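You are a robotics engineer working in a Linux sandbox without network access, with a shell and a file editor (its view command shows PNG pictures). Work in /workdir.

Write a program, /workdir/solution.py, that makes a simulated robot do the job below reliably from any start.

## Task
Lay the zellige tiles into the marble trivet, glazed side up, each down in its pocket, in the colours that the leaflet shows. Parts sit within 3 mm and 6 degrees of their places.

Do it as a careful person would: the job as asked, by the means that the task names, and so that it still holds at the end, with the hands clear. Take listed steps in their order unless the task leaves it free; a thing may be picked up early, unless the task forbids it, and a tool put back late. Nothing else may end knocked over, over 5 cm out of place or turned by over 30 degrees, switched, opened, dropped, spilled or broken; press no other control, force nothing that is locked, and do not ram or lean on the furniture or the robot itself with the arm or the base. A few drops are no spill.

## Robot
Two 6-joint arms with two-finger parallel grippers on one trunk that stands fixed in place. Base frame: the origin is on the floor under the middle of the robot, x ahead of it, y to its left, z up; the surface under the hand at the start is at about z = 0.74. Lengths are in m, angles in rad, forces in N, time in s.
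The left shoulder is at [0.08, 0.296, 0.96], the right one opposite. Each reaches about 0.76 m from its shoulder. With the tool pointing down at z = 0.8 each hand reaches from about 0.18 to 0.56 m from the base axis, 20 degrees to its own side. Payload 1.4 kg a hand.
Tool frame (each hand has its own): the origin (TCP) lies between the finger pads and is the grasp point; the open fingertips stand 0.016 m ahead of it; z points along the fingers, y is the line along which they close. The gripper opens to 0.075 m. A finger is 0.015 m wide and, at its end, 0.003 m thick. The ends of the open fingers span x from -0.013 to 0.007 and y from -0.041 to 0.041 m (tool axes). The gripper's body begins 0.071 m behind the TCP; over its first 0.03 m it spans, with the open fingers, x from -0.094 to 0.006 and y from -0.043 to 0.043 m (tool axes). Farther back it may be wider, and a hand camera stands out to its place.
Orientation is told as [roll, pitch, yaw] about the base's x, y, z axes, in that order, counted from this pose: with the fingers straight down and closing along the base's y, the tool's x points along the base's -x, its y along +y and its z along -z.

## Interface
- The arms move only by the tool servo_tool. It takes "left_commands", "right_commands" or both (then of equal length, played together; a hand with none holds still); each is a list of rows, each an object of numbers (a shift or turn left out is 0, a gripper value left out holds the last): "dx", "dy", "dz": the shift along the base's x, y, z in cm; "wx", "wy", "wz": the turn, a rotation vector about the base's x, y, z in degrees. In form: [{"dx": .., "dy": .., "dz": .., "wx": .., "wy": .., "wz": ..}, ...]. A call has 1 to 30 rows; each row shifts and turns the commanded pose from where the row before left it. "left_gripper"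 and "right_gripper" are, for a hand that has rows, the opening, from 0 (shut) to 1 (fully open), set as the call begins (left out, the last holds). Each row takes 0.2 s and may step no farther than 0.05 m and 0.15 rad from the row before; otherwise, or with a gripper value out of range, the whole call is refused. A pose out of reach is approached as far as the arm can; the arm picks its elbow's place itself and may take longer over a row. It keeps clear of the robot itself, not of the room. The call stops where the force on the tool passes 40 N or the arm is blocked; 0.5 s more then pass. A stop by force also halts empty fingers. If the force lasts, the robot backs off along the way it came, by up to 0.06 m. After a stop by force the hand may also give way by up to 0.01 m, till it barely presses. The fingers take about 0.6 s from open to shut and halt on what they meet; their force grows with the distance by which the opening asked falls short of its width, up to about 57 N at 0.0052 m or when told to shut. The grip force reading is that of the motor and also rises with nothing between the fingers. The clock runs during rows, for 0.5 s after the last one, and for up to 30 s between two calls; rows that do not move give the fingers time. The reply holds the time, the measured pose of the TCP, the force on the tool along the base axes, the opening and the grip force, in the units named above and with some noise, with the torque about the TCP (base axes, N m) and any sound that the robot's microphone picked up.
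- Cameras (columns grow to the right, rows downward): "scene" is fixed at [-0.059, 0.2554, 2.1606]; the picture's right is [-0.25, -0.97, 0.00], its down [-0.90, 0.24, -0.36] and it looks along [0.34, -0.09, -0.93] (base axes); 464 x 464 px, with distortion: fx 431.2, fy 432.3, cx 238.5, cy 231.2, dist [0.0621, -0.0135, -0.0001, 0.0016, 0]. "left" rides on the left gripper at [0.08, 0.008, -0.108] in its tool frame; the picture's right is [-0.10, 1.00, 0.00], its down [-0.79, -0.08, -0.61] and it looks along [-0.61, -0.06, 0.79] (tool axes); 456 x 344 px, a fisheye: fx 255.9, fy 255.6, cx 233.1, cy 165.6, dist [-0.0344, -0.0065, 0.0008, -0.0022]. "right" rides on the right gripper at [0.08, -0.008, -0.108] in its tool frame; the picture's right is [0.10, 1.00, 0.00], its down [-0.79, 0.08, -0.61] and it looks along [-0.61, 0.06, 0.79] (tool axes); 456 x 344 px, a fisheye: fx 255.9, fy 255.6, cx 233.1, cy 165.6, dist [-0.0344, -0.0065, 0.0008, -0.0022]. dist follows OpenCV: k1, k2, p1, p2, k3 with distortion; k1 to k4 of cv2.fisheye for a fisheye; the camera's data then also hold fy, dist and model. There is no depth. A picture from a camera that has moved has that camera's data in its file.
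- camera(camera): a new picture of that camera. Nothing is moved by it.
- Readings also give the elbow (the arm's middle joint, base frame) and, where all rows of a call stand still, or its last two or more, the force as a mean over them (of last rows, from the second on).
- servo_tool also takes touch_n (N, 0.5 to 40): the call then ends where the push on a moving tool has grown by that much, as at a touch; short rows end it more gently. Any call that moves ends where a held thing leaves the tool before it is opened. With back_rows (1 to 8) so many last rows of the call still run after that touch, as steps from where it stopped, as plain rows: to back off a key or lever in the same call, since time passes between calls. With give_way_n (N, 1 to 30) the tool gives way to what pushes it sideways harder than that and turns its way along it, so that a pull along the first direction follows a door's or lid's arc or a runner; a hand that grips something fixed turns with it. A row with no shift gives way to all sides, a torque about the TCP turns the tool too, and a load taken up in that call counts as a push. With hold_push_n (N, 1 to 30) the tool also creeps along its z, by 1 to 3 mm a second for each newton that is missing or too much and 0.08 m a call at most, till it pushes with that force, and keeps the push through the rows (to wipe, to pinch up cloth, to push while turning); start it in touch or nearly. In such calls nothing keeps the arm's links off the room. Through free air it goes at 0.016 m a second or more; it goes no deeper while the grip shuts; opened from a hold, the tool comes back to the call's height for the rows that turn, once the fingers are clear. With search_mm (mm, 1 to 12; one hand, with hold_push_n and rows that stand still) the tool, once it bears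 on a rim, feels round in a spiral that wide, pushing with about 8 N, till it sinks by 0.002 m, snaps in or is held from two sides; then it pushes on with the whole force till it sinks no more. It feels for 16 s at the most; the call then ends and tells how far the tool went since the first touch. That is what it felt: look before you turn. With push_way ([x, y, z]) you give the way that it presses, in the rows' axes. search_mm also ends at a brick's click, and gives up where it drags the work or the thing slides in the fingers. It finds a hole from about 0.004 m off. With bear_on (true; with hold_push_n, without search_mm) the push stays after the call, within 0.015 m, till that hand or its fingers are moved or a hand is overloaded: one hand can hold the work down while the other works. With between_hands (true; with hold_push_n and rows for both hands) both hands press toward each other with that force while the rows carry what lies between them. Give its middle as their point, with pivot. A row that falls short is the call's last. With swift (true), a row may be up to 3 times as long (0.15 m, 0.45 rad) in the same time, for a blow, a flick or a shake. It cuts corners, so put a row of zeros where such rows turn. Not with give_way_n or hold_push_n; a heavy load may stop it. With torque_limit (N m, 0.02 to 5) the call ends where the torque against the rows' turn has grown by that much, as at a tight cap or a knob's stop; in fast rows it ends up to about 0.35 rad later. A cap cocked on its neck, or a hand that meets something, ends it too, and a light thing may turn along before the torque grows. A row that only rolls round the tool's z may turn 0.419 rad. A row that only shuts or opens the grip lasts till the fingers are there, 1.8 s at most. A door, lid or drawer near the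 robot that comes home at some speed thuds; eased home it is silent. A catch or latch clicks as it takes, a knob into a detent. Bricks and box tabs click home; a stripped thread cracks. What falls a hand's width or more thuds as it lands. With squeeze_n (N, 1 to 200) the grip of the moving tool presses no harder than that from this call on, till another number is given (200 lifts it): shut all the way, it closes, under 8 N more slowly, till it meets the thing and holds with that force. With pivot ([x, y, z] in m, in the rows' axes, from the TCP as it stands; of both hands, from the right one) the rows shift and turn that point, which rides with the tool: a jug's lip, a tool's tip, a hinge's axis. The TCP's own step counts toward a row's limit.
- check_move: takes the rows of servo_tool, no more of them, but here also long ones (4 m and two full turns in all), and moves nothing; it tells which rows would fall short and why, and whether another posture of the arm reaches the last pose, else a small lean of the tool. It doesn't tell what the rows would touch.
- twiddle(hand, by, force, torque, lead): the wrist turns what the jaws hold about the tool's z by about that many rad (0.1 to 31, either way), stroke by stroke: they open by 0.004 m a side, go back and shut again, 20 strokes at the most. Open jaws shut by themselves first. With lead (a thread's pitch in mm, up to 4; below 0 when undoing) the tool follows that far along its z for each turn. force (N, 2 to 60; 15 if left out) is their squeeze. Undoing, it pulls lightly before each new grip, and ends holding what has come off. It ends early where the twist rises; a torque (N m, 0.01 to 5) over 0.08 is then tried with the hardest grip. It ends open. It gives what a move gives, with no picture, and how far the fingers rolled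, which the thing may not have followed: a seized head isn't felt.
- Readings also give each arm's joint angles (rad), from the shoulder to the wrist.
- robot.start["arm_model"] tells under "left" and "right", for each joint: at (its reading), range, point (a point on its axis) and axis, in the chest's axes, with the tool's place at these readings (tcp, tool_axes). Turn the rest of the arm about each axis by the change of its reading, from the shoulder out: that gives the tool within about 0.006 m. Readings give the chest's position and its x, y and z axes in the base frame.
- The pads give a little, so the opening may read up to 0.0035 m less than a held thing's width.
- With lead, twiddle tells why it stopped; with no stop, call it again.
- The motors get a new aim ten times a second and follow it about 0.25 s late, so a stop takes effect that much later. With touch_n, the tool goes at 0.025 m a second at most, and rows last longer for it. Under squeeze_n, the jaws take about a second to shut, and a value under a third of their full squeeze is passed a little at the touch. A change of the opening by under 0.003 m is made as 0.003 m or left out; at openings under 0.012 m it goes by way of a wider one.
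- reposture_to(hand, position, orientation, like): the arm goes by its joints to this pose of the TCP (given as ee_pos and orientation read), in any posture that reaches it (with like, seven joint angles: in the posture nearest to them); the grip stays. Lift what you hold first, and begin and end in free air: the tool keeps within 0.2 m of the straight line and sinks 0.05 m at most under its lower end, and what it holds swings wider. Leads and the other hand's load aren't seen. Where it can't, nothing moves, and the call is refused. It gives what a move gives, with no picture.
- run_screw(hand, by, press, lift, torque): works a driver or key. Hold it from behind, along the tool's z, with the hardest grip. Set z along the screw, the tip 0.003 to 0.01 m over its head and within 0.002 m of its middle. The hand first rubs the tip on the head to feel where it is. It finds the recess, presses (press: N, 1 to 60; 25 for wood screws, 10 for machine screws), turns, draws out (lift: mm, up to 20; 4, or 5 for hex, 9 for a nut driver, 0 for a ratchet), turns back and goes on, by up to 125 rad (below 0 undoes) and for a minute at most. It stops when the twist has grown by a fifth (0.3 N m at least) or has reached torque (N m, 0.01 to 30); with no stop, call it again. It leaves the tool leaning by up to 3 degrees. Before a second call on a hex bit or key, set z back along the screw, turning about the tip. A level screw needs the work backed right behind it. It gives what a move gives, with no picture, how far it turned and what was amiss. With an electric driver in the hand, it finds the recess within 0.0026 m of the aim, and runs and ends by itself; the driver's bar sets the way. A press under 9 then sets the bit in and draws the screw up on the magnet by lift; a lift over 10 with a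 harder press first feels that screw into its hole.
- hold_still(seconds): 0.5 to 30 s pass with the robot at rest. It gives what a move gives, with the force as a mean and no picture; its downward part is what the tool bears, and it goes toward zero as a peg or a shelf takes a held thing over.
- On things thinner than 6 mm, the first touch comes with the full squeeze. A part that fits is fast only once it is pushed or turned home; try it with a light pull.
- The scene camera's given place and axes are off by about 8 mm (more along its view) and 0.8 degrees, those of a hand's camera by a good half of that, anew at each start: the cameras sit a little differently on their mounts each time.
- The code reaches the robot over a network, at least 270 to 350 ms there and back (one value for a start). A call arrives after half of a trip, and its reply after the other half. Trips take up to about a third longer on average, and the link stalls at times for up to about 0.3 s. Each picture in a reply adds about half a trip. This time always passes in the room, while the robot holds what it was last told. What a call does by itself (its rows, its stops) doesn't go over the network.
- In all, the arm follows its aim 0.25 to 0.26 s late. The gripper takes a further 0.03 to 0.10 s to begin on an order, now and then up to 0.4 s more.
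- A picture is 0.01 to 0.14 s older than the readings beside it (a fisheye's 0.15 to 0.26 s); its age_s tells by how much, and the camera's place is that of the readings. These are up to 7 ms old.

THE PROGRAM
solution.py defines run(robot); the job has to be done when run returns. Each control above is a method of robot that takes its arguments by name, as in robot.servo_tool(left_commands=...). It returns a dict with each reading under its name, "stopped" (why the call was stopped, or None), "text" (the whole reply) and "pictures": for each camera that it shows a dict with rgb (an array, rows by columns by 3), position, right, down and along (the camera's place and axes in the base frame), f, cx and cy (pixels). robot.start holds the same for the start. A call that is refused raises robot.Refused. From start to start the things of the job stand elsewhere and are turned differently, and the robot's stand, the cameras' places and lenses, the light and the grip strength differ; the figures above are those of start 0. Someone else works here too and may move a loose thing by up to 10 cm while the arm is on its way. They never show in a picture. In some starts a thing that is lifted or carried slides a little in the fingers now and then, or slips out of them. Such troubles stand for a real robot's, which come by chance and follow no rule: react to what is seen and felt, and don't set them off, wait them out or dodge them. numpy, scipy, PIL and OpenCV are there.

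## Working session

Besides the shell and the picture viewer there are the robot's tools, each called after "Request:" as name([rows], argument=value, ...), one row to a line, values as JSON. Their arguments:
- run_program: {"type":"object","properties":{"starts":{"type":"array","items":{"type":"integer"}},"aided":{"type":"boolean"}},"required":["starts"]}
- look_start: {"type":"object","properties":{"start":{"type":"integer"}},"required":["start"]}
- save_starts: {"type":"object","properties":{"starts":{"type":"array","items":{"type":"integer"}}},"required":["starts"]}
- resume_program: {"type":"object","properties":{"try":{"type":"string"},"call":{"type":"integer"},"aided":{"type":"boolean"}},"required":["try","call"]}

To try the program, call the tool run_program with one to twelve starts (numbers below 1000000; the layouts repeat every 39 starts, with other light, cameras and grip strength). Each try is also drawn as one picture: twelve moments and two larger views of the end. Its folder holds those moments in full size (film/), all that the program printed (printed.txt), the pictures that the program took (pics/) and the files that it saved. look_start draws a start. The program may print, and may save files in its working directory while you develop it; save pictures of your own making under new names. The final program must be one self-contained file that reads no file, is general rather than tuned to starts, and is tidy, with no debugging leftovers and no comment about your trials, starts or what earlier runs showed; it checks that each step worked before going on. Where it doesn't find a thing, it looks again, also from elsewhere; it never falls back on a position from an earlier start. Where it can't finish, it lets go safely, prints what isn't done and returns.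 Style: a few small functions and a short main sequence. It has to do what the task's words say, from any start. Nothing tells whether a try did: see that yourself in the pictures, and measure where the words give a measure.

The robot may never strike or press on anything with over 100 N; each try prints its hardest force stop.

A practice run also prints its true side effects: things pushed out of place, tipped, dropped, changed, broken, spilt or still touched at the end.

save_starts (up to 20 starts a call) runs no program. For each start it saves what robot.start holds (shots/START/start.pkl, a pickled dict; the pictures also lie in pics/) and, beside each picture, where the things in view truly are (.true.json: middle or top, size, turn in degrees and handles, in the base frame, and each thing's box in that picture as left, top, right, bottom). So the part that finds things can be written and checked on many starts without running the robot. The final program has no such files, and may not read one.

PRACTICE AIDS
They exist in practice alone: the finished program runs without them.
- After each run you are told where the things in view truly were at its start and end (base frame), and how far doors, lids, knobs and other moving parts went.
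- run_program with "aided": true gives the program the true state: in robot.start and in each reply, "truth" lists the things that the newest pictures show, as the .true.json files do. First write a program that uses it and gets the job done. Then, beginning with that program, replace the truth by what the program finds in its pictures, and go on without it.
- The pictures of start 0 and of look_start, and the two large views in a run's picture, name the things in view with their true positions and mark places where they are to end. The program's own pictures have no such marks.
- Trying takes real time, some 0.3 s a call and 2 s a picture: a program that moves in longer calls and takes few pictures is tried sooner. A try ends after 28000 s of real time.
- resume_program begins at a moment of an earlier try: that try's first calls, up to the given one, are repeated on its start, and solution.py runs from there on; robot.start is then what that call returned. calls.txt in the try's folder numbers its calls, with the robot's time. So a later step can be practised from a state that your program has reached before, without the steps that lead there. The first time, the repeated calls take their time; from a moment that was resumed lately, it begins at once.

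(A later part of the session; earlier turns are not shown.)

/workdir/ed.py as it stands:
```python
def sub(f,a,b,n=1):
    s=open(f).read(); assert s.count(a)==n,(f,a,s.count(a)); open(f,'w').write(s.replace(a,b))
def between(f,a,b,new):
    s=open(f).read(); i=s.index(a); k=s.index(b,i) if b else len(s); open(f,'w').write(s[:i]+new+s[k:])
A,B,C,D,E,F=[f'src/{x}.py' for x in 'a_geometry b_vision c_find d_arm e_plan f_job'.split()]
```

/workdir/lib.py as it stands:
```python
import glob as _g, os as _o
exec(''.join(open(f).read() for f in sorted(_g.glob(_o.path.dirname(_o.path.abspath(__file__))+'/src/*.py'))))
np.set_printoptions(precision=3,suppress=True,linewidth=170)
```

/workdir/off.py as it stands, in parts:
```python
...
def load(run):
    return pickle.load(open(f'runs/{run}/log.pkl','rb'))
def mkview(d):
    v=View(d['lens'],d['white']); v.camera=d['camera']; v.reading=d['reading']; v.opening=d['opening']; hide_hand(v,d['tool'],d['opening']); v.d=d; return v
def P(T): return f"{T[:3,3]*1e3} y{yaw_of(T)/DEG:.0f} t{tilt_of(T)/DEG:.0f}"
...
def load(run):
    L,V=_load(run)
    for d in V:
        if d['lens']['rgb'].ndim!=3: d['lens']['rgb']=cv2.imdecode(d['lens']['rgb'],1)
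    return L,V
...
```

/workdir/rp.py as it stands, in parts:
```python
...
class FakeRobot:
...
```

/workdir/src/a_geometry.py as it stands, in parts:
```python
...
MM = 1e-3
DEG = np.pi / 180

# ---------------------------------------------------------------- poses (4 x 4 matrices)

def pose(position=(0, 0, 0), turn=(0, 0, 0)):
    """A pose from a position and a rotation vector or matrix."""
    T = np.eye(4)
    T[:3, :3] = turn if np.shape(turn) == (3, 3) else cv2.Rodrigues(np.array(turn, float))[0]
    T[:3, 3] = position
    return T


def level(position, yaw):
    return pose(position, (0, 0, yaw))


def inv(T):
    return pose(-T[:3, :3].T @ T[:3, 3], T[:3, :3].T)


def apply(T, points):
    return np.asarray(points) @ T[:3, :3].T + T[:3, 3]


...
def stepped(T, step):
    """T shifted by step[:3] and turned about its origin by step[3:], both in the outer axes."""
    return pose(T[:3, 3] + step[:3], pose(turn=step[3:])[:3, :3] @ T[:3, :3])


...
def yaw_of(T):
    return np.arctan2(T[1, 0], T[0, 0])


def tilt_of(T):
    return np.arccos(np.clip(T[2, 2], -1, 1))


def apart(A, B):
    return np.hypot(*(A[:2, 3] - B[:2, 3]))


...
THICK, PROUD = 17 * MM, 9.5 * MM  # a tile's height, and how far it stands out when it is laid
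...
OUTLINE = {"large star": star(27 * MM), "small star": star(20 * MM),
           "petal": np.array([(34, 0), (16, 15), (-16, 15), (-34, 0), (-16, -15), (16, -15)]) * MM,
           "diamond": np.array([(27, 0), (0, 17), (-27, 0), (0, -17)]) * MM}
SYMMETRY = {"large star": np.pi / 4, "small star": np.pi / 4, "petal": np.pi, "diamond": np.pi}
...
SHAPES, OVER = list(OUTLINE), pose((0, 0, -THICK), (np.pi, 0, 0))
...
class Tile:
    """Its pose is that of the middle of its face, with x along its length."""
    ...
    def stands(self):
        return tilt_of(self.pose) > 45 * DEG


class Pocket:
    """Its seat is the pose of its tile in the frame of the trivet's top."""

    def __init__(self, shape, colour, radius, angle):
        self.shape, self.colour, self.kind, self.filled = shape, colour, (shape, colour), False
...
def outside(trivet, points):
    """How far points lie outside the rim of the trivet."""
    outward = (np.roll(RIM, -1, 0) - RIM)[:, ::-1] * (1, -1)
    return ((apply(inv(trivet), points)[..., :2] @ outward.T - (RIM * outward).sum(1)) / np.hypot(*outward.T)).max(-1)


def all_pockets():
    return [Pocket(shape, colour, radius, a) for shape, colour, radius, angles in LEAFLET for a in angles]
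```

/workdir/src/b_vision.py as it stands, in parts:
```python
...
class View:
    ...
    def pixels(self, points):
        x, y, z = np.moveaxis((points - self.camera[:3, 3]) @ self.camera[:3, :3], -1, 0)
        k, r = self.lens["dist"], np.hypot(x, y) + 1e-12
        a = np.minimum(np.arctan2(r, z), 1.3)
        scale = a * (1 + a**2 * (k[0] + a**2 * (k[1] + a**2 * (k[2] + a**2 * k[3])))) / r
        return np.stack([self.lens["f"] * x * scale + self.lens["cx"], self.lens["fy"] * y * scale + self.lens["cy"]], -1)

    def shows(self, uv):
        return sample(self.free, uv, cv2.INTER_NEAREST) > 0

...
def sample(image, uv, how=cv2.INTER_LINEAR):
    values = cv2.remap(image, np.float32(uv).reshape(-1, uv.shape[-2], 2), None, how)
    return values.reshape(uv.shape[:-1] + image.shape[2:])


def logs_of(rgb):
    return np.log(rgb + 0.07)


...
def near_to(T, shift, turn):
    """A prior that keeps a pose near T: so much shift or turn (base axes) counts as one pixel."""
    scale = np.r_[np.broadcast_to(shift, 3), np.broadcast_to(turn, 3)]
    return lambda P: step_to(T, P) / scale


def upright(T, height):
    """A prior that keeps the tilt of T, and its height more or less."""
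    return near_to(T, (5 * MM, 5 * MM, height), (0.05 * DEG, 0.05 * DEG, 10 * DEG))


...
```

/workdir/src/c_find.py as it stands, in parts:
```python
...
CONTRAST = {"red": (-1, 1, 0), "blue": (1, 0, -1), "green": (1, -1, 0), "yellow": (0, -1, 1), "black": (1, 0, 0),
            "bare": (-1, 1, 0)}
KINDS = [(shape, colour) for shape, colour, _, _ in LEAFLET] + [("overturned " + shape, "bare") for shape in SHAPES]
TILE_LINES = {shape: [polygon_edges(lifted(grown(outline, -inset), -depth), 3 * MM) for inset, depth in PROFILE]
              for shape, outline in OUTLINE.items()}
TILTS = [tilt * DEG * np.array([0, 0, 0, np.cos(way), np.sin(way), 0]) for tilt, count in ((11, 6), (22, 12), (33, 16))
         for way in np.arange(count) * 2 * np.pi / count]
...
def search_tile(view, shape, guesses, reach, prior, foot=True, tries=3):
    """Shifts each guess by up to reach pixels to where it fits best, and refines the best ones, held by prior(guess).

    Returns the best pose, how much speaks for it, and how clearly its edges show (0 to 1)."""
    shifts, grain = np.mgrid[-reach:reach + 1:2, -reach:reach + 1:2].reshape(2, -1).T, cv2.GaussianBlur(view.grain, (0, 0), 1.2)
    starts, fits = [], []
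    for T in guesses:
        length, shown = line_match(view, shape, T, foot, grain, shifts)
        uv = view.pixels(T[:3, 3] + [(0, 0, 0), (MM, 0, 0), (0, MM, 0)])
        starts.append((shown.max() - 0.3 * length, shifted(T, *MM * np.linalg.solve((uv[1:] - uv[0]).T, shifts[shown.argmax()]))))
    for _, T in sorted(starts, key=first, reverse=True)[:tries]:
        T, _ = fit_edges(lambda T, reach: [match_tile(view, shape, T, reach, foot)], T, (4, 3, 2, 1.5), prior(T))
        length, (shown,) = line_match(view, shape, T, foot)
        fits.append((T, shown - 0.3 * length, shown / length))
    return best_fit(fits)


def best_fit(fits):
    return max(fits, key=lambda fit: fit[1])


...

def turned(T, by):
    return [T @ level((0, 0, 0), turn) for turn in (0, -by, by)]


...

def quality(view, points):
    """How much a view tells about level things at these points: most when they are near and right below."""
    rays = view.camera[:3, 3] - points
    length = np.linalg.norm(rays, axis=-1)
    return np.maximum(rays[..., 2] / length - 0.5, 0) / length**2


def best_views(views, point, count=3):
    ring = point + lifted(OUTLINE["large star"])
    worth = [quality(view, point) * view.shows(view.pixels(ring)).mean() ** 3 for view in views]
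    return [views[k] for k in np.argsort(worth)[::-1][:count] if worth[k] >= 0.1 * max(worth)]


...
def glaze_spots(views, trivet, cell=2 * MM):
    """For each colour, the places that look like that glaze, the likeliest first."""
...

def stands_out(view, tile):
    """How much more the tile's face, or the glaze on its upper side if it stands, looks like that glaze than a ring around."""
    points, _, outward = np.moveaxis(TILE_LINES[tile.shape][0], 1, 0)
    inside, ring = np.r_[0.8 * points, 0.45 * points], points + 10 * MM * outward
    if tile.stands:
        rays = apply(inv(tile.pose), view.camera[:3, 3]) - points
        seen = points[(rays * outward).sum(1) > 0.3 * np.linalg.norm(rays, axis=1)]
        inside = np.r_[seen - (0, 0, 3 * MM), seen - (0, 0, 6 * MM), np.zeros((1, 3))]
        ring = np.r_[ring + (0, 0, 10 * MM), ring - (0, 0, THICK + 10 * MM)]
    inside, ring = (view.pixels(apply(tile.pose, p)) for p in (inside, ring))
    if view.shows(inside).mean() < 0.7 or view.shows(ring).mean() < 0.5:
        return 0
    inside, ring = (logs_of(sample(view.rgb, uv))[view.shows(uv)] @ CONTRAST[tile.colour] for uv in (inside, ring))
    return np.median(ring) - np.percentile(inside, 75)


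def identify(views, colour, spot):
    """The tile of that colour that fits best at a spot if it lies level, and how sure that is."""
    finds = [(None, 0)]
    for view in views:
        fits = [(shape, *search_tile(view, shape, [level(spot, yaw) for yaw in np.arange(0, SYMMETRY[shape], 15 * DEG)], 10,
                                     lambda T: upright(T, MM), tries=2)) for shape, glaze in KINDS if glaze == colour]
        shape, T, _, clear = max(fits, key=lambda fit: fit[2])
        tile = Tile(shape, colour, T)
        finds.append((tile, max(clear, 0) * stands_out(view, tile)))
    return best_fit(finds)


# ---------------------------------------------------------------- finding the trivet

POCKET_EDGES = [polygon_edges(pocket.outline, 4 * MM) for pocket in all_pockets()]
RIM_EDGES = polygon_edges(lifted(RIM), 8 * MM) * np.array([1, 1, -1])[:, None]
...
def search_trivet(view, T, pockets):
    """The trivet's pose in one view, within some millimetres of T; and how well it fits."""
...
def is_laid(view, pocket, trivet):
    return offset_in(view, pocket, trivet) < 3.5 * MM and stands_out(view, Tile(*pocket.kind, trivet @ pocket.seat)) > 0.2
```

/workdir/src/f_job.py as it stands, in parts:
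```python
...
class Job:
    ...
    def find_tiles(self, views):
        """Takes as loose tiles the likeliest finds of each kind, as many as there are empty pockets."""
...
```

View /workdir/v/a.png

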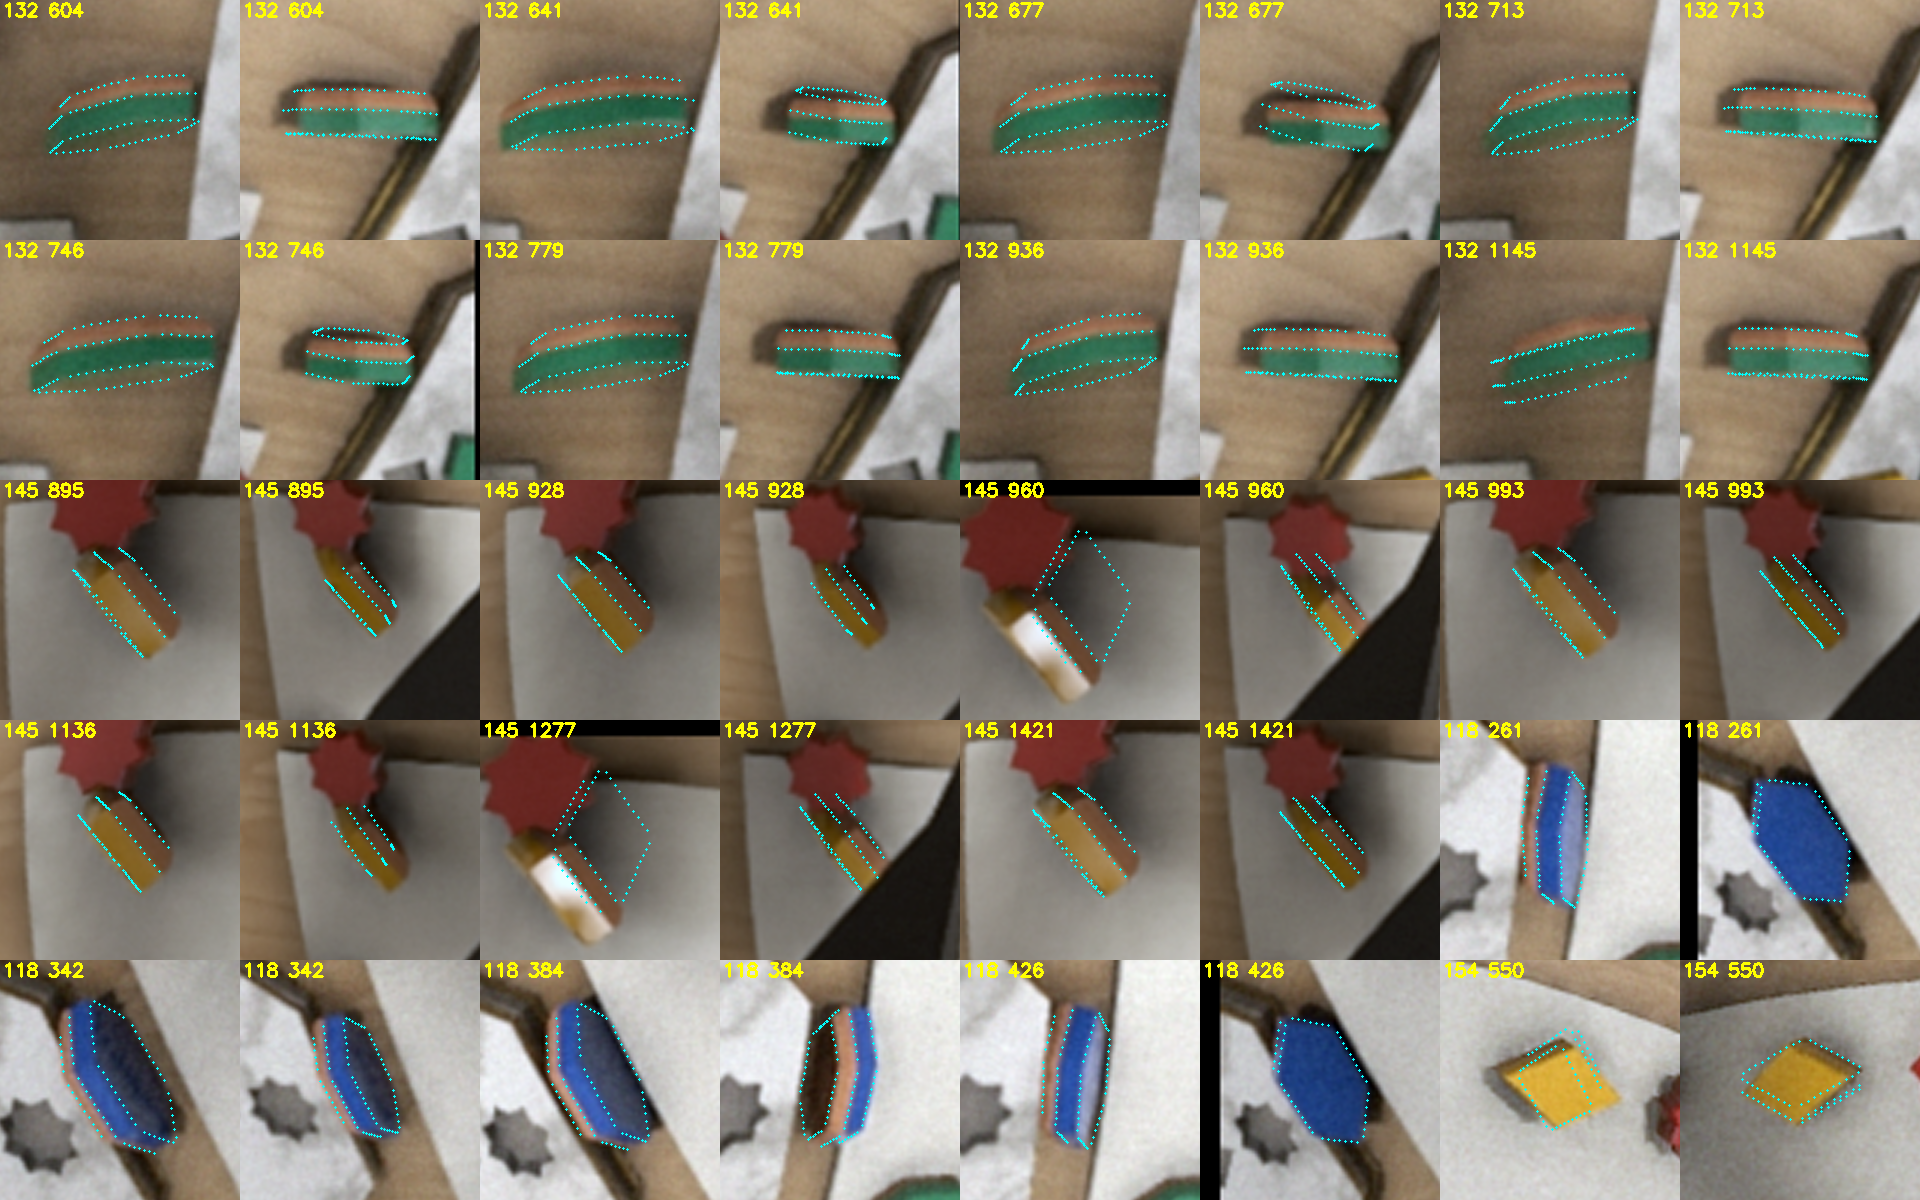

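```bash
cd /workdir; python3 - <<'E'
from ed import *
between(C,'def turned','def quality','''def turned(T, by, count=1):
    return [T @ level((0, 0, 0), k * by) for k in sorted(range(-count, count + 1), key=abs)]


def lying_fit(view, tile):
    """As search_tile, for a tile that lies level or leans a little on something."""
    guesses = turned(level(tile.pose[:3, 3], yaw_of(tile.pose)), 10 * DEG, 9 if tile.stands else 1)
    flat, ray = search_tile(view, tile.shape, guesses, 26, lambda T: upright(T, 4 * MM)), (view.camera - tile.pose)[:3, 3]
    guesses = [stepped(T, tilt) for T in guesses for tilt in TILTS]
    tilted = search_tile(view, tile.shape, [T for T in guesses if T[:3, 2] @ ray > 0.25 * np.linalg.norm(ray)], 26,
                         lambda T: near_to(T, 4 * MM, 10 * DEG), tries=5)
    return tilted if tilted[1] > 1.04 * flat[1] and 6.5 * DEG < tilt_of(tilted[0]) < 45 * DEG else flat


def standing_fit(view, tile):
    """As search_tile, for a tile that stands on one of its sides, or on the slope of its foot."""
    hull = cv2.convexHull(np.float32(OUTLINE[tile.shape]))[:, 0]
    sides = {round(np.arctan2(y, x) / DEG) % round(SYMMETRY[tile.shape] / DEG) for x, y in np.roll(hull, -1, 0) - hull}
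    fits = [(tile.pose, 0, 0)]
    for tilt, headings in itertools.product((58, 90), np.arange(0, 360, 12).reshape(3, -1) * DEG):
        guesses = [level(tile.middle, heading) @ pose(turn=(tilt * DEG, 0, 0)) @ level((0, 0, THICK / 2), -side * DEG)
                   for side in sides for heading in headings]
        fits.append(search_tile(view, tile.shape, guesses, 26, lambda T: near_to(T, (5 * MM, 5 * MM, 2 * MM), 4 * DEG), tries=2))
    return best_fit(fit for fit in fits if not fit[1] or stands_out(view, Tile(*tile.kind, fit[0])) > 0.15)


def close_fit(view, tile):
    """The pose of a tile from one slanting view, and how clearly it shows."""
    lying = lying_fit(view, tile)
    standing = standing_fit(view, tile) if tile.shape in SHAPES else lying
    return (standing if standing[1] > (1.05 if tile.stands else 1.3) * lying[1] and standing[2] > 0.55 else lying)[::2]


''')
between(C,'def identify','\n\n# ------','''def identify(views, colour, spot):
    """The tile of that colour that fits best at a spot, and how sure that is."""
    def best_of(view, fit_for):
        shape, T, _, clear = max(((shape, *fit_for(shape)) for shape, glaze in KINDS if glaze == colour), key=lambda fit: fit[2])
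        tile = Tile(shape, colour, T)
        return tile, max(clear, 0) * stands_out(view, tile), clear

    finds = [best_of(view, lambda shape: search_tile(
        view, shape, [level(spot, yaw) for yaw in np.arange(0, SYMMETRY[shape], 15 * DEG)], 10, lambda T: upright(T, MM), tries=2))
        for view in views]
    if colour != "bare" and max(clear for *_, clear in finds) < 0.68:
        standing = [best_of(view, lambda shape: standing_fit(view, Tile(shape, colour, pose(spot)))) for view in views]
        finds += [(tile, 0.5 * sure) for tile, sure, clear in standing if clear > 0.58]
    return best_fit(finds)[:2]
''')
sub(A,'''        return tilt_of(self.pose) > 45 * DEG
''','''        return tilt_of(self.pose) > 45 * DEG

    @property
    def middle(self):
        """The middle of its face, or of its body if it stands."""
        return apply(self.pose, (0, 0, -THICK / 2 * self.stands))
''')
E
cat > z8.py <<'E'
from off import *
import time,glob,sys
from multiprocessing import Pool
from rp import FakeRobot
def bare(view,tile):
    points,_,outward=np.moveaxis(TILE_LINES[tile.shape][0],1,0); rays=apply(inv(tile.pose),view.camera[:3,3])-points
    seen=points[(rays*outward).sum(1)>.3*np.linalg.norm(rays,axis=1)]
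    if not len(seen): return np.zeros(3)
    r,g,b=np.median(logs_of(sample(view.rgb,view.pixels(apply(tile.pose,seen-(0,0,12*MM))))),0); return np.array([r-g,g-b,r])*100
def one(views,trivet,filled,tag,old=None):
    job=Job(FakeRobot()); job.trivet=trivet
    for p,f in zip(job.pockets,filled or [False]*19): p.filled=f
    rec=[]
    idf=globals()['identify']
    import lib
    def ident(vs,colour,spot):
        t,s=_id(vs,colour,spot)
        if t and t.stands and s>.04: rec.append((t,s,[bare(v,t).round() for v in vs[:2]]))
        return t,s
    _id=lib.identify; lib.identify=ident
    t0=time.time(); job.find_tiles(views); dt=time.time()-t0; lib.identify=_id
    out=[f'{tag} {dt:.0f}s {len(job.tiles)} tiles'+(f' old {len(old)} lost '+str([o['name'] for o in old if all(apart(o['pose'],t.pose)>.012 or t.name!=o['name'] for t in job.tiles)]) if old is not None else '')]
    for t,s,b in rec: out.append(f"     {'TAKEN' if t in job.tiles else '     '} {t.name} {P(t.pose)} {s:.2f} out {outside(trivet,t.pose[:3,3])*1e3:.0f} {b}")
    return out
def f(run):
    L,V=load(run); out=[]
    for s in [l for l in L if l['kind']=='survey'][:-1]:
        out+=one([mkview(V[i]) for i in s['views']],s['trivet'],s['filled'],run+' v%d'%s['views'][0],s['tiles'])
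    return out
def g(c):
    views=[mkview(d) for d in c['views']]
    filled=[any(is_laid(v,p,search_trivet(v,c['trivet'],all_pockets())[0]) for v in best_views(views,(c['trivet']@p.seat)[:3,3],2)) for p in all_pockets()]
    return one(views,c['trivet'],filled,f"{c['run']} {c['n']}")
with Pool(2) as p:
    if sys.argv[1]=='s': R=p.map(g,[c for c in pickle.load(open('standing.pkl','rb')) if c['n'] in (604,641,677,746,895,928,960,1277,261,342,384,426,550,104,234,81)])
    else: R=p.map(f,[d[5:] for d in sorted(glob.glob(f'runs/{sys.argv[1]}_*'))])
for o in R: print('\n'.join(o))
E
python3 z8.py s
```

```text
037_start132 604 10s 11 tiles
           blue petal [472.  597.9 765. ] y84 t56 0.11 out 532 [array([  4.,   6., -76.], dtype=float32), array([   0.,    0., -266.], dtype=float32)]
           blue petal [386.9 779.2 764.2] y34 t56 0.05 out 693 [array([ -41.,    2., -133.], dtype=float32), array([ -33.,    5., -157.], dtype=float32)]
           blue petal [352.6 748.9 765. ] y180 t52 0.13 out 657 [array([ -38.,    1., -144.], dtype=float32), array([  2.,   6., -90.], dtype=float32)]
           green petal [380.2 780.2 764.4] y152 t53 0.07 out 693 [array([ -42.,    2., -134.], dtype=float32), array([ -33.,    5., -156.], dtype=float32)]
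     TAKEN green petal [ 424.4 -247.8  764.1] y100 t63 0.26 out 32 [array([ 24.,  23., -28.], dtype=float32), array([  8.,  24., -20.], dtype=float32)]
           black diamond [507.4  23.4 779.9] y67 t58 0.16 out -26 [array([ 0., -0.,  6.], dtype=float32), array([0., 0., 0.])]
           black diamond [306.7  -8.  779.6] y66 t64 0.17 out 15 [array([ 14.,  21., -10.], dtype=float32), array([ 15.,  19., -22.], dtype=float32)]
           black diamond [204.5 346.9 759.8] y92 t91 0.15 out 357 [array([   1.,    1., -151.], dtype=float32), array([  3.,   6., -60.], dtype=float32)]
           black diamond [471.5 597.5 765. ] y90 t57 0.08 out 531 [array([  3.,   6., -75.], dtype=float32)]
037_start132 641 13s 10 tiles
           blue petal [677.5 577.5 759.9] y-157 t89 0.09 out 550 [array([-12., -12., -75.], dtype=float32)]
           blue petal [299.4 730.1 764.9] y-180 t50 0.05 out 628 [array([ -36.,    1., -151.], dtype=float32)]
           blue petal [189.7 729.7 765.2] y-180 t49 0.13 out 683 [array([ -36.,    2., -154.], dtype=float32)]
           blue petal [167.2 729.8 764.9] y-174 t51 0.13 out 696 [array([ -36.,    1., -153.], dtype=float32)]
           blue petal [168.9 731.4 764.8] y179 t55 0.13 out 696 [array([ -35.,    1., -151.], dtype=float32)]
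           blue petal [429.4 699.8 764.9] y-180 t48 0.11 out 623 [array([ -36.,    2., -149.], dtype=float32), array([  0.,   3., -62.], dtype=float32)]
           green petal [167.6 730.3 764.8] y-180 t52 0.13 out 696 [array([ -37.,    2., -153.], dtype=float32)]
           green petal [166.8 729.7 765. ] y-180 t51 0.13 out 696 [array([ -37.,    2., -153.], dtype=float32)]
           green petal [265.3 730.2 764.9] y180 t50 0.06 out 641 [array([ -37.,    3., -151.], dtype=float32)]
           green petal [356.9 731.7 764.4] y-180 t49 0.06 out 640 [array([ -37.,    2., -155.], dtype=float32)]
     TAKEN green petal [ 423.1 -261.1  761.1] y99 t77 0.24 out 46 [array([ 27.,  25., -25.], dtype=float32), array([ 14.,  24., -18.], dtype=float32)]
           black diamond [371.1 -80.7 779.3] y154 t57 0.24 out -61 [array([ 0., -1., 13.], dtype=float32), array([ -0.,   1., -54.], dtype=float32)]
           black diamond [ 462.6 -181.6  779.2] y57 t57 0.17 out -40 [array([  1.,   2., -45.], dtype=float32), array([0., 0., 0.])]
037_start132 677 13s 10 tiles
           blue petal [360.  724.  765.3] y-180 t50 0.12 out 635 [array([  2.,   6., -88.], dtype=float32), array([ -39.,    3., -149.], dtype=float32)]
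           blue petal [271.3 757.  764.8] y174 t51 0.06 out 656 [array([ -36.,    2., -149.], dtype=float32)]
           blue petal [262.1 757.5 764.2] y179 t50 0.06 out 662 [array([ -37.,    3., -150.], dtype=float32)]
           blue petal [273.7 757.6 764.4] y179 t50 0.06 out 655 [array([ -37.,    3., -149.], dtype=float32)]
           blue petal [262.1 757.4 764.3] y179 t50 0.06 out 662 [array([ -37.,    3., -150.], dtype=float32)]
           blue petal [430.2 724.9 765.2] y-179 t50 0.10 out 648 [array([ -37.,    4., -149.], dtype=float32), array([ -0.,   4., -60.], dtype=float32)]
           green petal [181.3 757.4 764.8] y178 t53 0.13 out 707 [array([ -37.,    2., -153.], dtype=float32)]
           green petal [259.8 757.4 764.8] y-175 t50 0.06 out 663 [array([ -37.,    1., -150.], dtype=float32)]
           green petal [358.5 757.9 764.4] y179 t49 0.05 out 668 [array([ -35.,    2., -152.], dtype=float32)]
           green petal [264.7 757.2 764.5] y179 t50 0.06 out 660 [array([ -37.,    3., -149.], dtype=float32)]
           green petal [357.7 757.8 764.6] y150 t48 0.06 out 667 [array([ -36.,    2., -153.], dtype=float32), array([ -40.,    0., -137.], dtype=float32)]
           green petal [241.4 757.1 764.4] y-179 t51 0.06 out 673 [array([ -38.,    4., -150.], dtype=float32)]
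           green petal [385.3 757.  764.7] y-175 t50 0.08 out 672 [array([ -40.,    1., -139.], dtype=float32), array([ -36.,    4., -153.], dtype=float32)]
     TAKEN green petal [ 424.7 -249.6  763.7] y100 t63 0.20 out 35 [array([ 26.,  23., -31.], dtype=float32), array([ 13.,  23., -27.], dtype=float32)]
           black diamond [383.5 -53.4 780. ] y-177 t57 0.11 out -69 [array([  1.,  -1., -95.], dtype=float32), array([0., 0., 0.])]
           black diamond [172.  332.7 764.8] y-63 t55 0.06 out 363 [array([  11.,   11., -136.], dtype=float32), array([  3.,   6., -59.], dtype=float32)]
           black diamond [271.2 757.  764.4] y157 t53 0.17 out 656 [array([ -37.,    2., -149.], dtype=float32)]
037_start132 746 13s 10 tiles
           blue petal [270.9 731.4 764.9] y-180 t50 0.06 out 639 [array([ -37.,    2., -153.], dtype=float32)]
           blue petal [359.9 732.2 764.9] y180 t49 0.07 out 640 [array([ -37.,    3., -158.], dtype=float32)]
           blue petal [362.4 731.8 765.3] y150 t48 0.07 out 640 [array([ -37.,    4., -157.], dtype=float32)]
           blue petal [419.1 698.4 765.1] y-179 t48 0.06 out 618 [array([ -37.,    2., -149.], dtype=float32), array([  0.,   4., -66.], dtype=float32)]
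           blue petal [428.4 699.1 764.6] y-179 t48 0.11 out 620 [array([ -36.,    2., -148.], dtype=float32), array([ -1.,   4., -64.], dtype=float32)]
           green petal [271.5 731.7 764.6] y-180 t50 0.06 out 639 [array([ -37.,    2., -153.], dtype=float32)]
           green petal [366.  732.3 764.9] y174 t49 0.06 out 641 [array([ -36.,    3., -157.], dtype=float32)]
           green petal [260.6 732.1 764.3] y180 t49 0.06 out 646 [array([ -37.,    1., -154.], dtype=float32)]
           green petal [206.4 731.6 764.7] y180 t49 0.12 out 675 [array([ -36.,    3., -156.], dtype=float32)]
           green petal [359.6 732.1 764.9] y180 t49 0.06 out 640 [array([ -36.,    3., -158.], dtype=float32), array([ -40.,    1., -137.], dtype=float32)]
     TAKEN green petal [ 423.9 -249.9  763.8] y100 t63 0.27 out 35 [array([ 27.,  25., -32.], dtype=float32), array([ 17.,  22., -17.], dtype=float32)]
           green petal [421.9 699.  764.6] y-179 t48 0.08 out 619 [array([ -36.,    2., -148.], dtype=float32), array([ -0.,   4., -66.], dtype=float32)]
           black diamond [371.7 -80.1 779.1] y152 t57 0.24 out -62 [array([ 0.,  0., -2.], dtype=float32), array([ -0.,   2., -37.], dtype=float32)]
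037_start145 895 10s 6 tiles
           red large star [614.6 157.1 763.8] y-106 t59 0.25 out 111 [array([0., 0., 0.])]
           blue petal [195.4 746.8 764.9] y177 t51 0.13 out 708 [array([ -36.,    4., -147.], dtype=float32)]
           blue petal [447.9 550.9 764.8] y-36 t61 0.07 out 506 [array([  6.,   8., -70.], dtype=float32)]
           green petal [345.9 739.  764.4] y178 t50 0.07 out 697 [array([ -34.,    5., -146.], dtype=float32)]
           green petal [250.9 744.5 764.4] y179 t50 0.05 out 704 [array([ -36.,    2., -145.], dtype=float32)]
     TAKEN yellow diamond [ 380.3 -569.1  764.5] y-137 t59 0.22 out 336 [array([ 74.,  12., -58.], dtype=float32), array([ 48.,  35., -58.], dtype=float32)]
           black diamond [ 372.  -107.5  775.2] y154 t90 0.32 out -82 [array([   3.,   -1., -117.], dtype=float32), array([-0., -1., 11.], dtype=float32)]
           black diamond [344.1 549.6 764.5] y-43 t60 0.14 out 507 [array([   8.,   14., -114.], dtype=float32)]
037_start145 928 8s 6 tiles
           red large star [614.3 153.7 764.2] y-105 t60 0.32 out 108 [array([0., 0., 0.]), array([0., 0., 0.])]
           blue petal [351.8 763.4 764. ] y179 t53 0.05 out 720 [array([ -32.,    5., -144.], dtype=float32), array([ -38.,    2., -128.], dtype=float32)]
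           green petal [349.3 763.8 764.2] y179 t51 0.06 out 721 [array([ -32.,    4., -144.], dtype=float32), array([ -38.,    2., -128.], dtype=float32)]
     TAKEN yellow diamond [ 390.2 -562.1  764.2] y21 t61 0.12 out 330 [array([ 33.,  33., -61.], dtype=float32), array([ 34.,  38., -67.], dtype=float32)]
           black diamond [ 335.7 -516.8  764.7] y72 t65 0.11 out 283 [array([   0.,    0., -266.], dtype=float32), array([ 17.,  24., -61.], dtype=float32)]
           black diamond [265.5 768.3 764.4] y148 t52 0.15 out 728 [array([ -37.,    3., -148.], dtype=float32)]
           black diamond [264.3 765.1 764.8] y173 t55 0.12 out 724 [array([ -30.,    5., -139.], dtype=float32)]
           black diamond [352.4 763.3 764.3] y151 t54 0.14 out 720 [array([ -34.,    5., -147.], dtype=float32)]
           black diamond [548.3  53.6 764.1] y-18 t57 0.20 out 6 [array([ 16.,  22., -29.], dtype=float32), array([0., 0., 0.])]
           black diamond [370.7 -89.3 775.5] y-147 t93 0.32 out -81 [array([  5.,   2., -98.], dtype=float32), array([18., 54., -6.], dtype=float32)]
037_start145 960 7s 7 tiles
           blue petal [347.6 713.7 764.9] y178 t50 0.09 out 672 [array([ -33.,    5., -154.], dtype=float32)]
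           green petal [349.5 714.  764.5] y173 t49 0.10 out 672 [array([ -33.,    5., -153.], dtype=float32)]
           green petal [348.8 713.8 764.7] y172 t49 0.10 out 672 [array([ -32.,    5., -153.], dtype=float32)]
           green petal [232.9 718.9 764.9] y179 t51 0.06 out 680 [array([ -35.,    4., -152.], dtype=float32)]
           green petal [248.2 719.4 764.3] y178 t50 0.06 out 680 [array([ -35.,    5., -153.], dtype=float32)]
           green petal [229.8 719.2 764.9] y179 t51 0.06 out 681 [array([ -36.,    4., -153.], dtype=float32)]
     TAKEN yellow diamond [ 376.1 -569.5  764.4] y-132 t62 0.09 out 336 [array([ 79.,  14., -60.], dtype=float32), array([ 69.,   8., -56.], dtype=float32)]
037_start145 1277 7s 5 tiles
           blue petal [348.6 714.  765. ] y179 t49 0.08 out 672 [array([ -34.,    5., -139.], dtype=float32)]
           blue petal [247.9 719.5 764.8] y172 t49 0.06 out 680 [array([ -34.,    1., -140.], dtype=float32)]
           green petal [323.2 715.9 764.2] y178 t49 0.05 out 674 [array([ -34.,    5., -138.], dtype=float32)]
           green petal [267.9 717.9 764.7] y178 t49 0.06 out 678 [array([ -34.,    2., -139.], dtype=float32)]
           green petal [250.6 719.1 764.9] y172 t49 0.06 out 680 [array([ -34.,    1., -141.], dtype=float32)]
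           green petal [265.2 718.2 764.7] y172 t49 0.06 out 678 [array([ -34.,    2., -140.], dtype=float32)]
     TAKEN yellow diamond [ 377.7 -569.4  764.4] y-131 t62 0.15 out 336 [array([ 79.,  12., -54.], dtype=float32), array([ 66.,  15., -64.], dtype=float32)]
037_start118 261 11s 16 tiles
           blue petal [549.3 695.  764.6] y180 t55 0.09 out 437 [array([ -9., -12., -83.], dtype=float32), array([-10., -16., -79.], dtype=float32)]
           black diamond [167.5  52.7 760.1] y-89 t90 0.15 out 215 [array([ 17.,  19., -61.], dtype=float32), array([ 15.,  21., -59.], dtype=float32)]
           black diamond [181.5 369.9 759.9] y-97 t95 0.19 out 283 [array([  15.,   22., -103.], dtype=float32), array([ 17.,  20., -68.], dtype=float32)]
037_start118 342 15s 15 tiles
     TAKEN blue petal [510.2 280.6 759.9] y-178 t94 0.41 out 22 [array([ 21.,   6., -14.], dtype=float32), array([ 20.,  -3., -17.], dtype=float32)]
           blue petal [351.2 764.  764.8] y173 t50 0.12 out 501 [array([ -36.,    3., -143.], dtype=float32)]
           blue petal [347.2 764.7 764.7] y180 t48 0.11 out 502 [array([ -36.,    3., -142.], dtype=float32)]
           blue petal [355.  764.3 764.8] y180 t49 0.11 out 502 [array([ -35.,    3., -143.], dtype=float32)]
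           green petal [360.7 763.9 764.8] y172 t49 0.12 out 502 [array([ -35.,    3., -142.], dtype=float32)]
           green petal [350.4 764.6 764.7] y180 t49 0.12 out 502 [array([ -34.,    3., -142.], dtype=float32)]
           green petal [351.  763.3 765.3] y173 t50 0.12 out 501 [array([ -36.,    3., -143.], dtype=float32)]
           black diamond [168.3 608.9 760.1] y-95 t98 0.22 out 464 [array([  4.,   5., -70.], dtype=float32)]
           black diamond [168.3 571.8 760. ] y-94 t97 0.25 out 437 [array([   0.,    0., -266.], dtype=float32)]
           black diamond [496.8 269.7 780.4] y167 t55 0.21 out 11 [array([28., 22.,  3.], dtype=float32), array([ 25.,  16., -22.], dtype=float32)]
           black diamond [439.4  31.9 779.3] y161 t57 0.31 out -58 [array([ -41.,  -58., -111.], dtype=float32), array([0., 0., 0.])]
           black diamond [469.5 -78.5 775.3] y-174 t87 0.18 out -25 [array([  1.,   1., -43.], dtype=float32), array([-1., -1., 14.], dtype=float32)]
           black diamond [ 161.8 -459.7  760. ] y95 t98 0.23 out 461 [array([   2.,    3., -235.], dtype=float32)]
           black diamond [165.5  16.5 759.9] y87 t89 0.06 out 215 [array([ 16.,  20., -63.], dtype=float32), array([ 17.,  23., -69.], dtype=float32)]
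           black diamond [647.7 250.7 764.2] y-167 t69 0.14 out 49 [array([  2.,   2., -45.], dtype=float32), array([ 14.,  23., -14.], dtype=float32)]
           black diamond [349.5 764.6 764.9] y157 t51 0.23 out 502 [array([ -35.,    3., -142.], dtype=float32)]
037_start118 384 10s 15 tiles
     TAKEN blue petal [506.1 283.  760.1] y177 t96 0.33 out 24 [array([ 20.,   8., -27.], dtype=float32), array([25., 15.,  4.], dtype=float32)]
           green petal [429.8 753.3 764.4] y180 t46 0.12 out 493 [array([ -24.,  -17., -105.], dtype=float32), array([ -34.,    2., -135.], dtype=float32)]
           black diamond [169.  617.9 760. ] y-94 t97 0.23 out 470 [array([   1.,    1., -250.], dtype=float32)]
           black diamond [169.  595.8 760. ] y-95 t98 0.27 out 454 [array([   0.,    0., -266.], dtype=float32)]
           black diamond [515.9 243.1 775.4] y-4 t86 0.37 out -15 [array([  33.,   31., -107.], dtype=float32), array([ 33.,  32., -82.], dtype=float32)]
           black diamond [167.4 -30.4 759.9] y-85 t90 0.07 out 214 [array([ 15.,  21., -65.], dtype=float32), array([ 15.,  18., -52.], dtype=float32)]
           black diamond [599.2 230.3 759.9] y136 t88 0.13 out -1 [array([ 14.,  19., -20.], dtype=float32), array([ 15.,  21., -20.], dtype=float32)]
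037_start118 426 10s 15 tiles
           black diamond [169.7 622.7 760. ] y-94 t97 0.26 out 473 [array([   0.,    0., -266.], dtype=float32)]
           black diamond [485.6 273.3 779.5] y158 t51 0.38 out 15 [array([   0.,    0., -266.], dtype=float32), array([ 25.,   0., -20.], dtype=float32)]
           black diamond [181.1 -92.1 759.6] y-95 t92 0.20 out 199 [array([ 15.,  18., -79.], dtype=float32), array([ 16.,  22., -76.], dtype=float32)]
           black diamond [167.1  28.  760.2] y-98 t88 0.15 out 215 [array([ 16.,  21., -64.], dtype=float32), array([ 15.,  22., -52.], dtype=float32)]
           black diamond [181.7 371.4 759.8] y-97 t95 0.19 out 284 [array([ 16.,  23., -89.], dtype=float32), array([ 16.,  23., -76.], dtype=float32)]
037_start154 550 9s 10 tiles
           red large star [691.  239.6 764.3] y-97 t59 0.29 out 112 [array([0., 0., 0.])]
           blue petal [628.4 350.5 764.2] y94 t51 0.12 out 169 [array([ 14.,  16., -30.], dtype=float32), array([ 3.,  1., -8.], dtype=float32)]
027_start37 104 14s 18 tiles
           red large star [687.7 237.9 765.1] y-97 t58 0.29 out 109 [array([0., 0., 0.])]
           blue petal [636.4 245.8 763.7] y95 t49 0.10 out 86 [array([ 13.,  18., -39.], dtype=float32)]
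           green petal [346.2 797.2 765. ] y179 t48 0.12 out 608 [array([   0.,    0., -266.], dtype=float32), array([ -33.,    2., -157.], dtype=float32)]
     TAKEN yellow diamond [339.  273.8 760. ] y-85 t91 0.28 out 122 [array([ 31.,  38., -23.], dtype=float32), array([ 21., 103.,  22.], dtype=float32)]
029_start32 234 16s 12 tiles
     TAKEN blue petal [469.4 652.  765. ] y155 t56 0.13 out 447 [array([ -4.,  -0., -88.], dtype=float32), array([ -7., -12., -86.], dtype=float32)]
           green petal [333.2 751.3 765. ] y-180 t48 0.06 out 594 [array([ -34.,    5., -151.], dtype=float32)]
           green petal [267.2 750.9 765.1] y-174 t48 0.05 out 621 [array([ -33.,    4., -147.], dtype=float32)]
           green petal [244.7 750.9 765.3] y180 t48 0.12 out 631 [array([ -34.,    4., -147.], dtype=float32)]
           green petal [416.8 -94.6 774.9] y9 t90 0.23 out -50 [array([ 23.,  26., -10.], dtype=float32), array([  4.,  25., -28.], dtype=float32)]
     TAKEN green petal [416.6 -94.7 775. ] y9 t90 0.24 out -50 [array([ 23.,  26., -10.], dtype=float32), array([  1.,  25., -30.], dtype=float32)]
           black diamond [336.4 751.1 765. ] y157 t50 0.14 out 593 [array([ -34.,    5., -150.], dtype=float32)]
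           black diamond [ 169.  -437.6  760. ] y96 t97 0.17 out 358 [array([   0.,    0., -266.], dtype=float32), array([   8.,    7., -114.], dtype=float32)]
           black diamond [381.6 -13.5 779.7] y11 t55 0.20 out -90 [array([-0., -0., -9.], dtype=float32), array([ -0.,   3., -19.], dtype=float32)]
           black diamond [582.8 297.5 764.2] y-76 t57 0.09 out 143 [array([ 16.,  24., -23.], dtype=float32), array([ 16.,  22., -26.], dtype=float32)]
           black diamond [575.1 151.9 764.8] y-175 t55 0.07 out 3 [array([13., 20., -9.], dtype=float32), array([ 16.,  25., -96.], dtype=float32)]
031_start15 81 11s 17 tiles
           red large star [712.2 188.3 764.5] y-98 t58 0.31 out 180 [array([0., 0., 0.])]
           blue petal [167.2 744.7 765. ] y180 t51 0.17 out 693 [array([ -37.,    3., -144.], dtype=float32)]
           blue petal [414.  711.2 765.1] y-179 t55 0.09 out 631 [array([  1.,   5., -55.], dtype=float32), array([ -28.,    6., -147.], dtype=float32)]
           blue petal [260.  745.4 764.2] y180 t49 0.06 out 642 [array([ -36.,    3., -145.], dtype=float32)]
           blue petal [420.4 716.9 765.1] y-180 t49 0.10 out 637 [array([ -35.,    4., -147.], dtype=float32), array([  1.,   5., -56.], dtype=float32)]
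           green petal [285.  745.2 764.6] y-180 t49 0.06 out 640 [array([ -35.,    4., -146.], dtype=float32)]
     TAKEN green petal [417.  717.1 764.8] y-179 t49 0.12 out 637 [array([ -34.,    4., -147.], dtype=float32), array([  1.,   4., -55.], dtype=float32)]
           black diamond [415.2 -23.3 780.2] y-45 t57 0.30 out -81 [array([ -0.,   1., -29.], dtype=float32), array([-0., -2.,  9.], dtype=float32)]
           black diamond [ 524.8 -168.5  775.2] y-11 t88 0.15 out -63 [array([  4.,   7., -94.], dtype=float32), array([-0., -1.,  9.], dtype=float32)]
           black diamond [196.  338.3 760.1] y93 t92 0.18 out 341 [array([   5.,    7., -161.], dtype=float32), array([  4.,   7., -62.], dtype=float32)]
```

```bash
cd /workdir; python3 - <<'E'
from ed import *
between(C,'def stands_out','def identify','''def stands_out(view, tile):
    """How much more the tile's glaze looks like its colour than a ring around it does."""
    def logs_at(points, least=0.7):
        uv = view.pixels(apply(tile.pose, points))
        return logs_of(sample(view.rgb, uv))[view.shows(uv)] if len(uv) and view.shows(uv).mean() > least else np.zeros((1, 3))

    points, _, outward = np.moveaxis(TILE_LINES[tile.shape][0], 1, 0)
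    glaze, ring = np.r_[0.8 * points, 0.45 * points], points + 10 * MM * outward
    if tile.stands:  # its upper side shows a strip of glaze and one of bare clay
        rays = apply(inv(tile.pose), view.camera[:3, 3]) - points
        side = points[(rays * outward).sum(1) > 0.3 * np.linalg.norm(rays, axis=1)]
        if not 0.2 < np.percentile(logs_at(side - (0, 0, 12 * MM)) @ (1, -1, 0), 60) < 0.6:
            return 0
        glaze = np.r_[side - (0, 0, 3 * MM), side - (0, 0, 6 * MM)]
        ring = np.r_[ring + (0, 0, 10 * MM), ring - (0, 0, THICK + 10 * MM)]
    glaze, ring = logs_at(glaze) @ CONTRAST[tile.colour], logs_at(ring, 0.5) @ CONTRAST[tile.colour]
    return np.median(ring) - np.percentile(glaze, 75) if min(len(glaze), len(ring)) > 1 else 0


''')
sub(C,'''    return best_fit(fit for fit in fits if not fit[1] or stands_out(view, Tile(*tile.kind, fit[0])) > 0.15)
''','''    return best_fit((T, support, clear) if stands_out(view, Tile(*tile.kind, T)) > 0.15 else (T, 0, 0) for T, support, clear in fits)
''')
sub(C,'    fits = [(tile.pose, 0, 0)]\n','    fits = []\n')
E
sed -i 's/ out {outside(trivet,t.pose\[:3,3\])\*1e3:.0f} {b}")/ out {outside(trivet,t.pose[:3,3])*1e3:.0f}")/' z8.py; python3 z8.py s
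cat > z9.py <<'E'
# close views: standing against lying
from off import *
import glob,sys
from multiprocessing import Pool
def g(c):
    if c['near'] is None or c['run']=='031_start15': return []
    v=mkview(c['close'][0]); p=np.array(c['near']+(.775 if outside(c['trivet'],np.array(c['near']+(.76,)))<0 else .76,))
    if not v.shows(v.pixels(p[None]))[0] or np.linalg.norm(v.camera[:3,3]-p)>.2: return []
    views=[mkview(d) for d in c['views']]; shape,colour=c['kind']
    s=[s for s in glaze_spots(views,c['trivet'])[colour] if np.hypot(*(s[:2]-c['near']))<.04][0]
    t,_=identify(best_views(views,s),colour,s)
    l,st=lying_fit(v,t),standing_fit(v,t)
    return [f"{c['run'][-3:]} {c['n']} survey {P(t.pose)} L {l[1]:.0f} {l[2]:.2f} t{tilt_of(l[0])/DEG:.0f} S {st[1]:.0f} {st[2]:.2f} {P(st[0])} ratio {st[1]/l[1]:.2f}"]
def f(run):
    L,V=load(run); out=[]
    for s in [l for l in L if l['kind']=='study' and l['shape'] in SHAPES]:
        v=mkview(V[s['view']]); t=Tile(s['shape'],s['colour'],s['guess']); l,st=lying_fit(v,t),standing_fit(v,t)
        out.append((st[1]/l[1],st[2],l[2],run,s['view'],t.name,round(tilt_of(l[0])/DEG),round(tilt_of(st[0])/DEG)))
    return out
with Pool(2) as p:
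    for o in p.map(g,pickle.load(open('standing.pkl','rb'))):
        for l in o: print(l)
    R=sorted(sum(p.map(f,[d[5:] for d in sorted(glob.glob('runs/03[56]_*'))]),[]),reverse=True); print(len(R))
    for r in R[:12]: print(np.round(r[:3],2).tolist(),*r[3:])
E
time python3 z9.py
```

```text
037_start132 604 11s 11 tiles
     TAKEN green petal [ 424.4 -247.8  764.1] y100 t63 0.26 out 32
037_start132 641 13s 10 tiles
     TAKEN green petal [ 423.1 -261.1  761.1] y99 t77 0.24 out 46
037_start132 677 14s 10 tiles
     TAKEN green petal [ 424.7 -249.6  763.7] y100 t63 0.20 out 35
037_start132 746 12s 10 tiles
     TAKEN green petal [ 423.9 -249.9  763.8] y100 t63 0.28 out 35
037_start145 895 10s 6 tiles
     TAKEN yellow diamond [ 380.3 -569.1  764.5] y-137 t59 0.21 out 336
037_start145 928 9s 6 tiles
     TAKEN yellow diamond [ 390.2 -562.1  764.2] y21 t61 0.11 out 330
037_start145 960 7s 6 tiles
037_start145 1277 7s 5 tiles
     TAKEN yellow diamond [ 377.7 -569.4  764.4] y-131 t62 0.14 out 336
037_start118 261 13s 16 tiles
037_start118 342 19s 15 tiles
     TAKEN blue petal [510.2 280.6 759.9] y-178 t94 0.41 out 22
           black diamond [498.4 291.8 774.9] y-168 t93 0.20 out 33
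037_start118 384 11s 15 tiles
     TAKEN blue petal [506.1 283.  760.1] y177 t96 0.33 out 24
           black diamond [515.9 243.1 775.4] y-4 t86 0.38 out -15
037_start118 426 14s 15 tiles
           black diamond [485.6 273.3 779.5] y158 t51 0.42 out 15
037_start154 550 12s 10 tiles
027_start37 104 16s 18 tiles
     TAKEN yellow diamond [339.  273.8 760. ] y-85 t91 0.29 out 122
029_start32 234 18s 11 tiles
           green petal [416.8 -94.6 774.9] y9 t90 0.24 out -50
     TAKEN green petal [416.6 -94.7 775. ] y9 t90 0.24 out -50
031_start15 81 14s 17 tilesmultiprocessing.pool.RemoteTraceback: 
"""
Traceback (most recent call last):
  File "/workdir/z9.py", line 7, in g
    v=mkview(c['close'][0]); p=np.array(c['near']+(.775 if outside(c['trivet'],np.array(c['near']+(.76,)))<0 else .76,))
             ~~~~~~~~~~^^^
IndexError: list index out of range
"""

The above exception was the direct cause of the following exception:

Traceback (most recent call last):
  File "/workdir/z9.py", line 21, in <module>
    for o in p.map(g,pickle.load(open('standing.pkl','rb'))):
             ~~~~~^^^^^^^^^^^^^^^^^^^^^^^^^^^^^^^^^^^^^^^^^^
IndexError: list index out of range

real	0m8.364s
user	0m12.884s
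sys	0m0.486s
```

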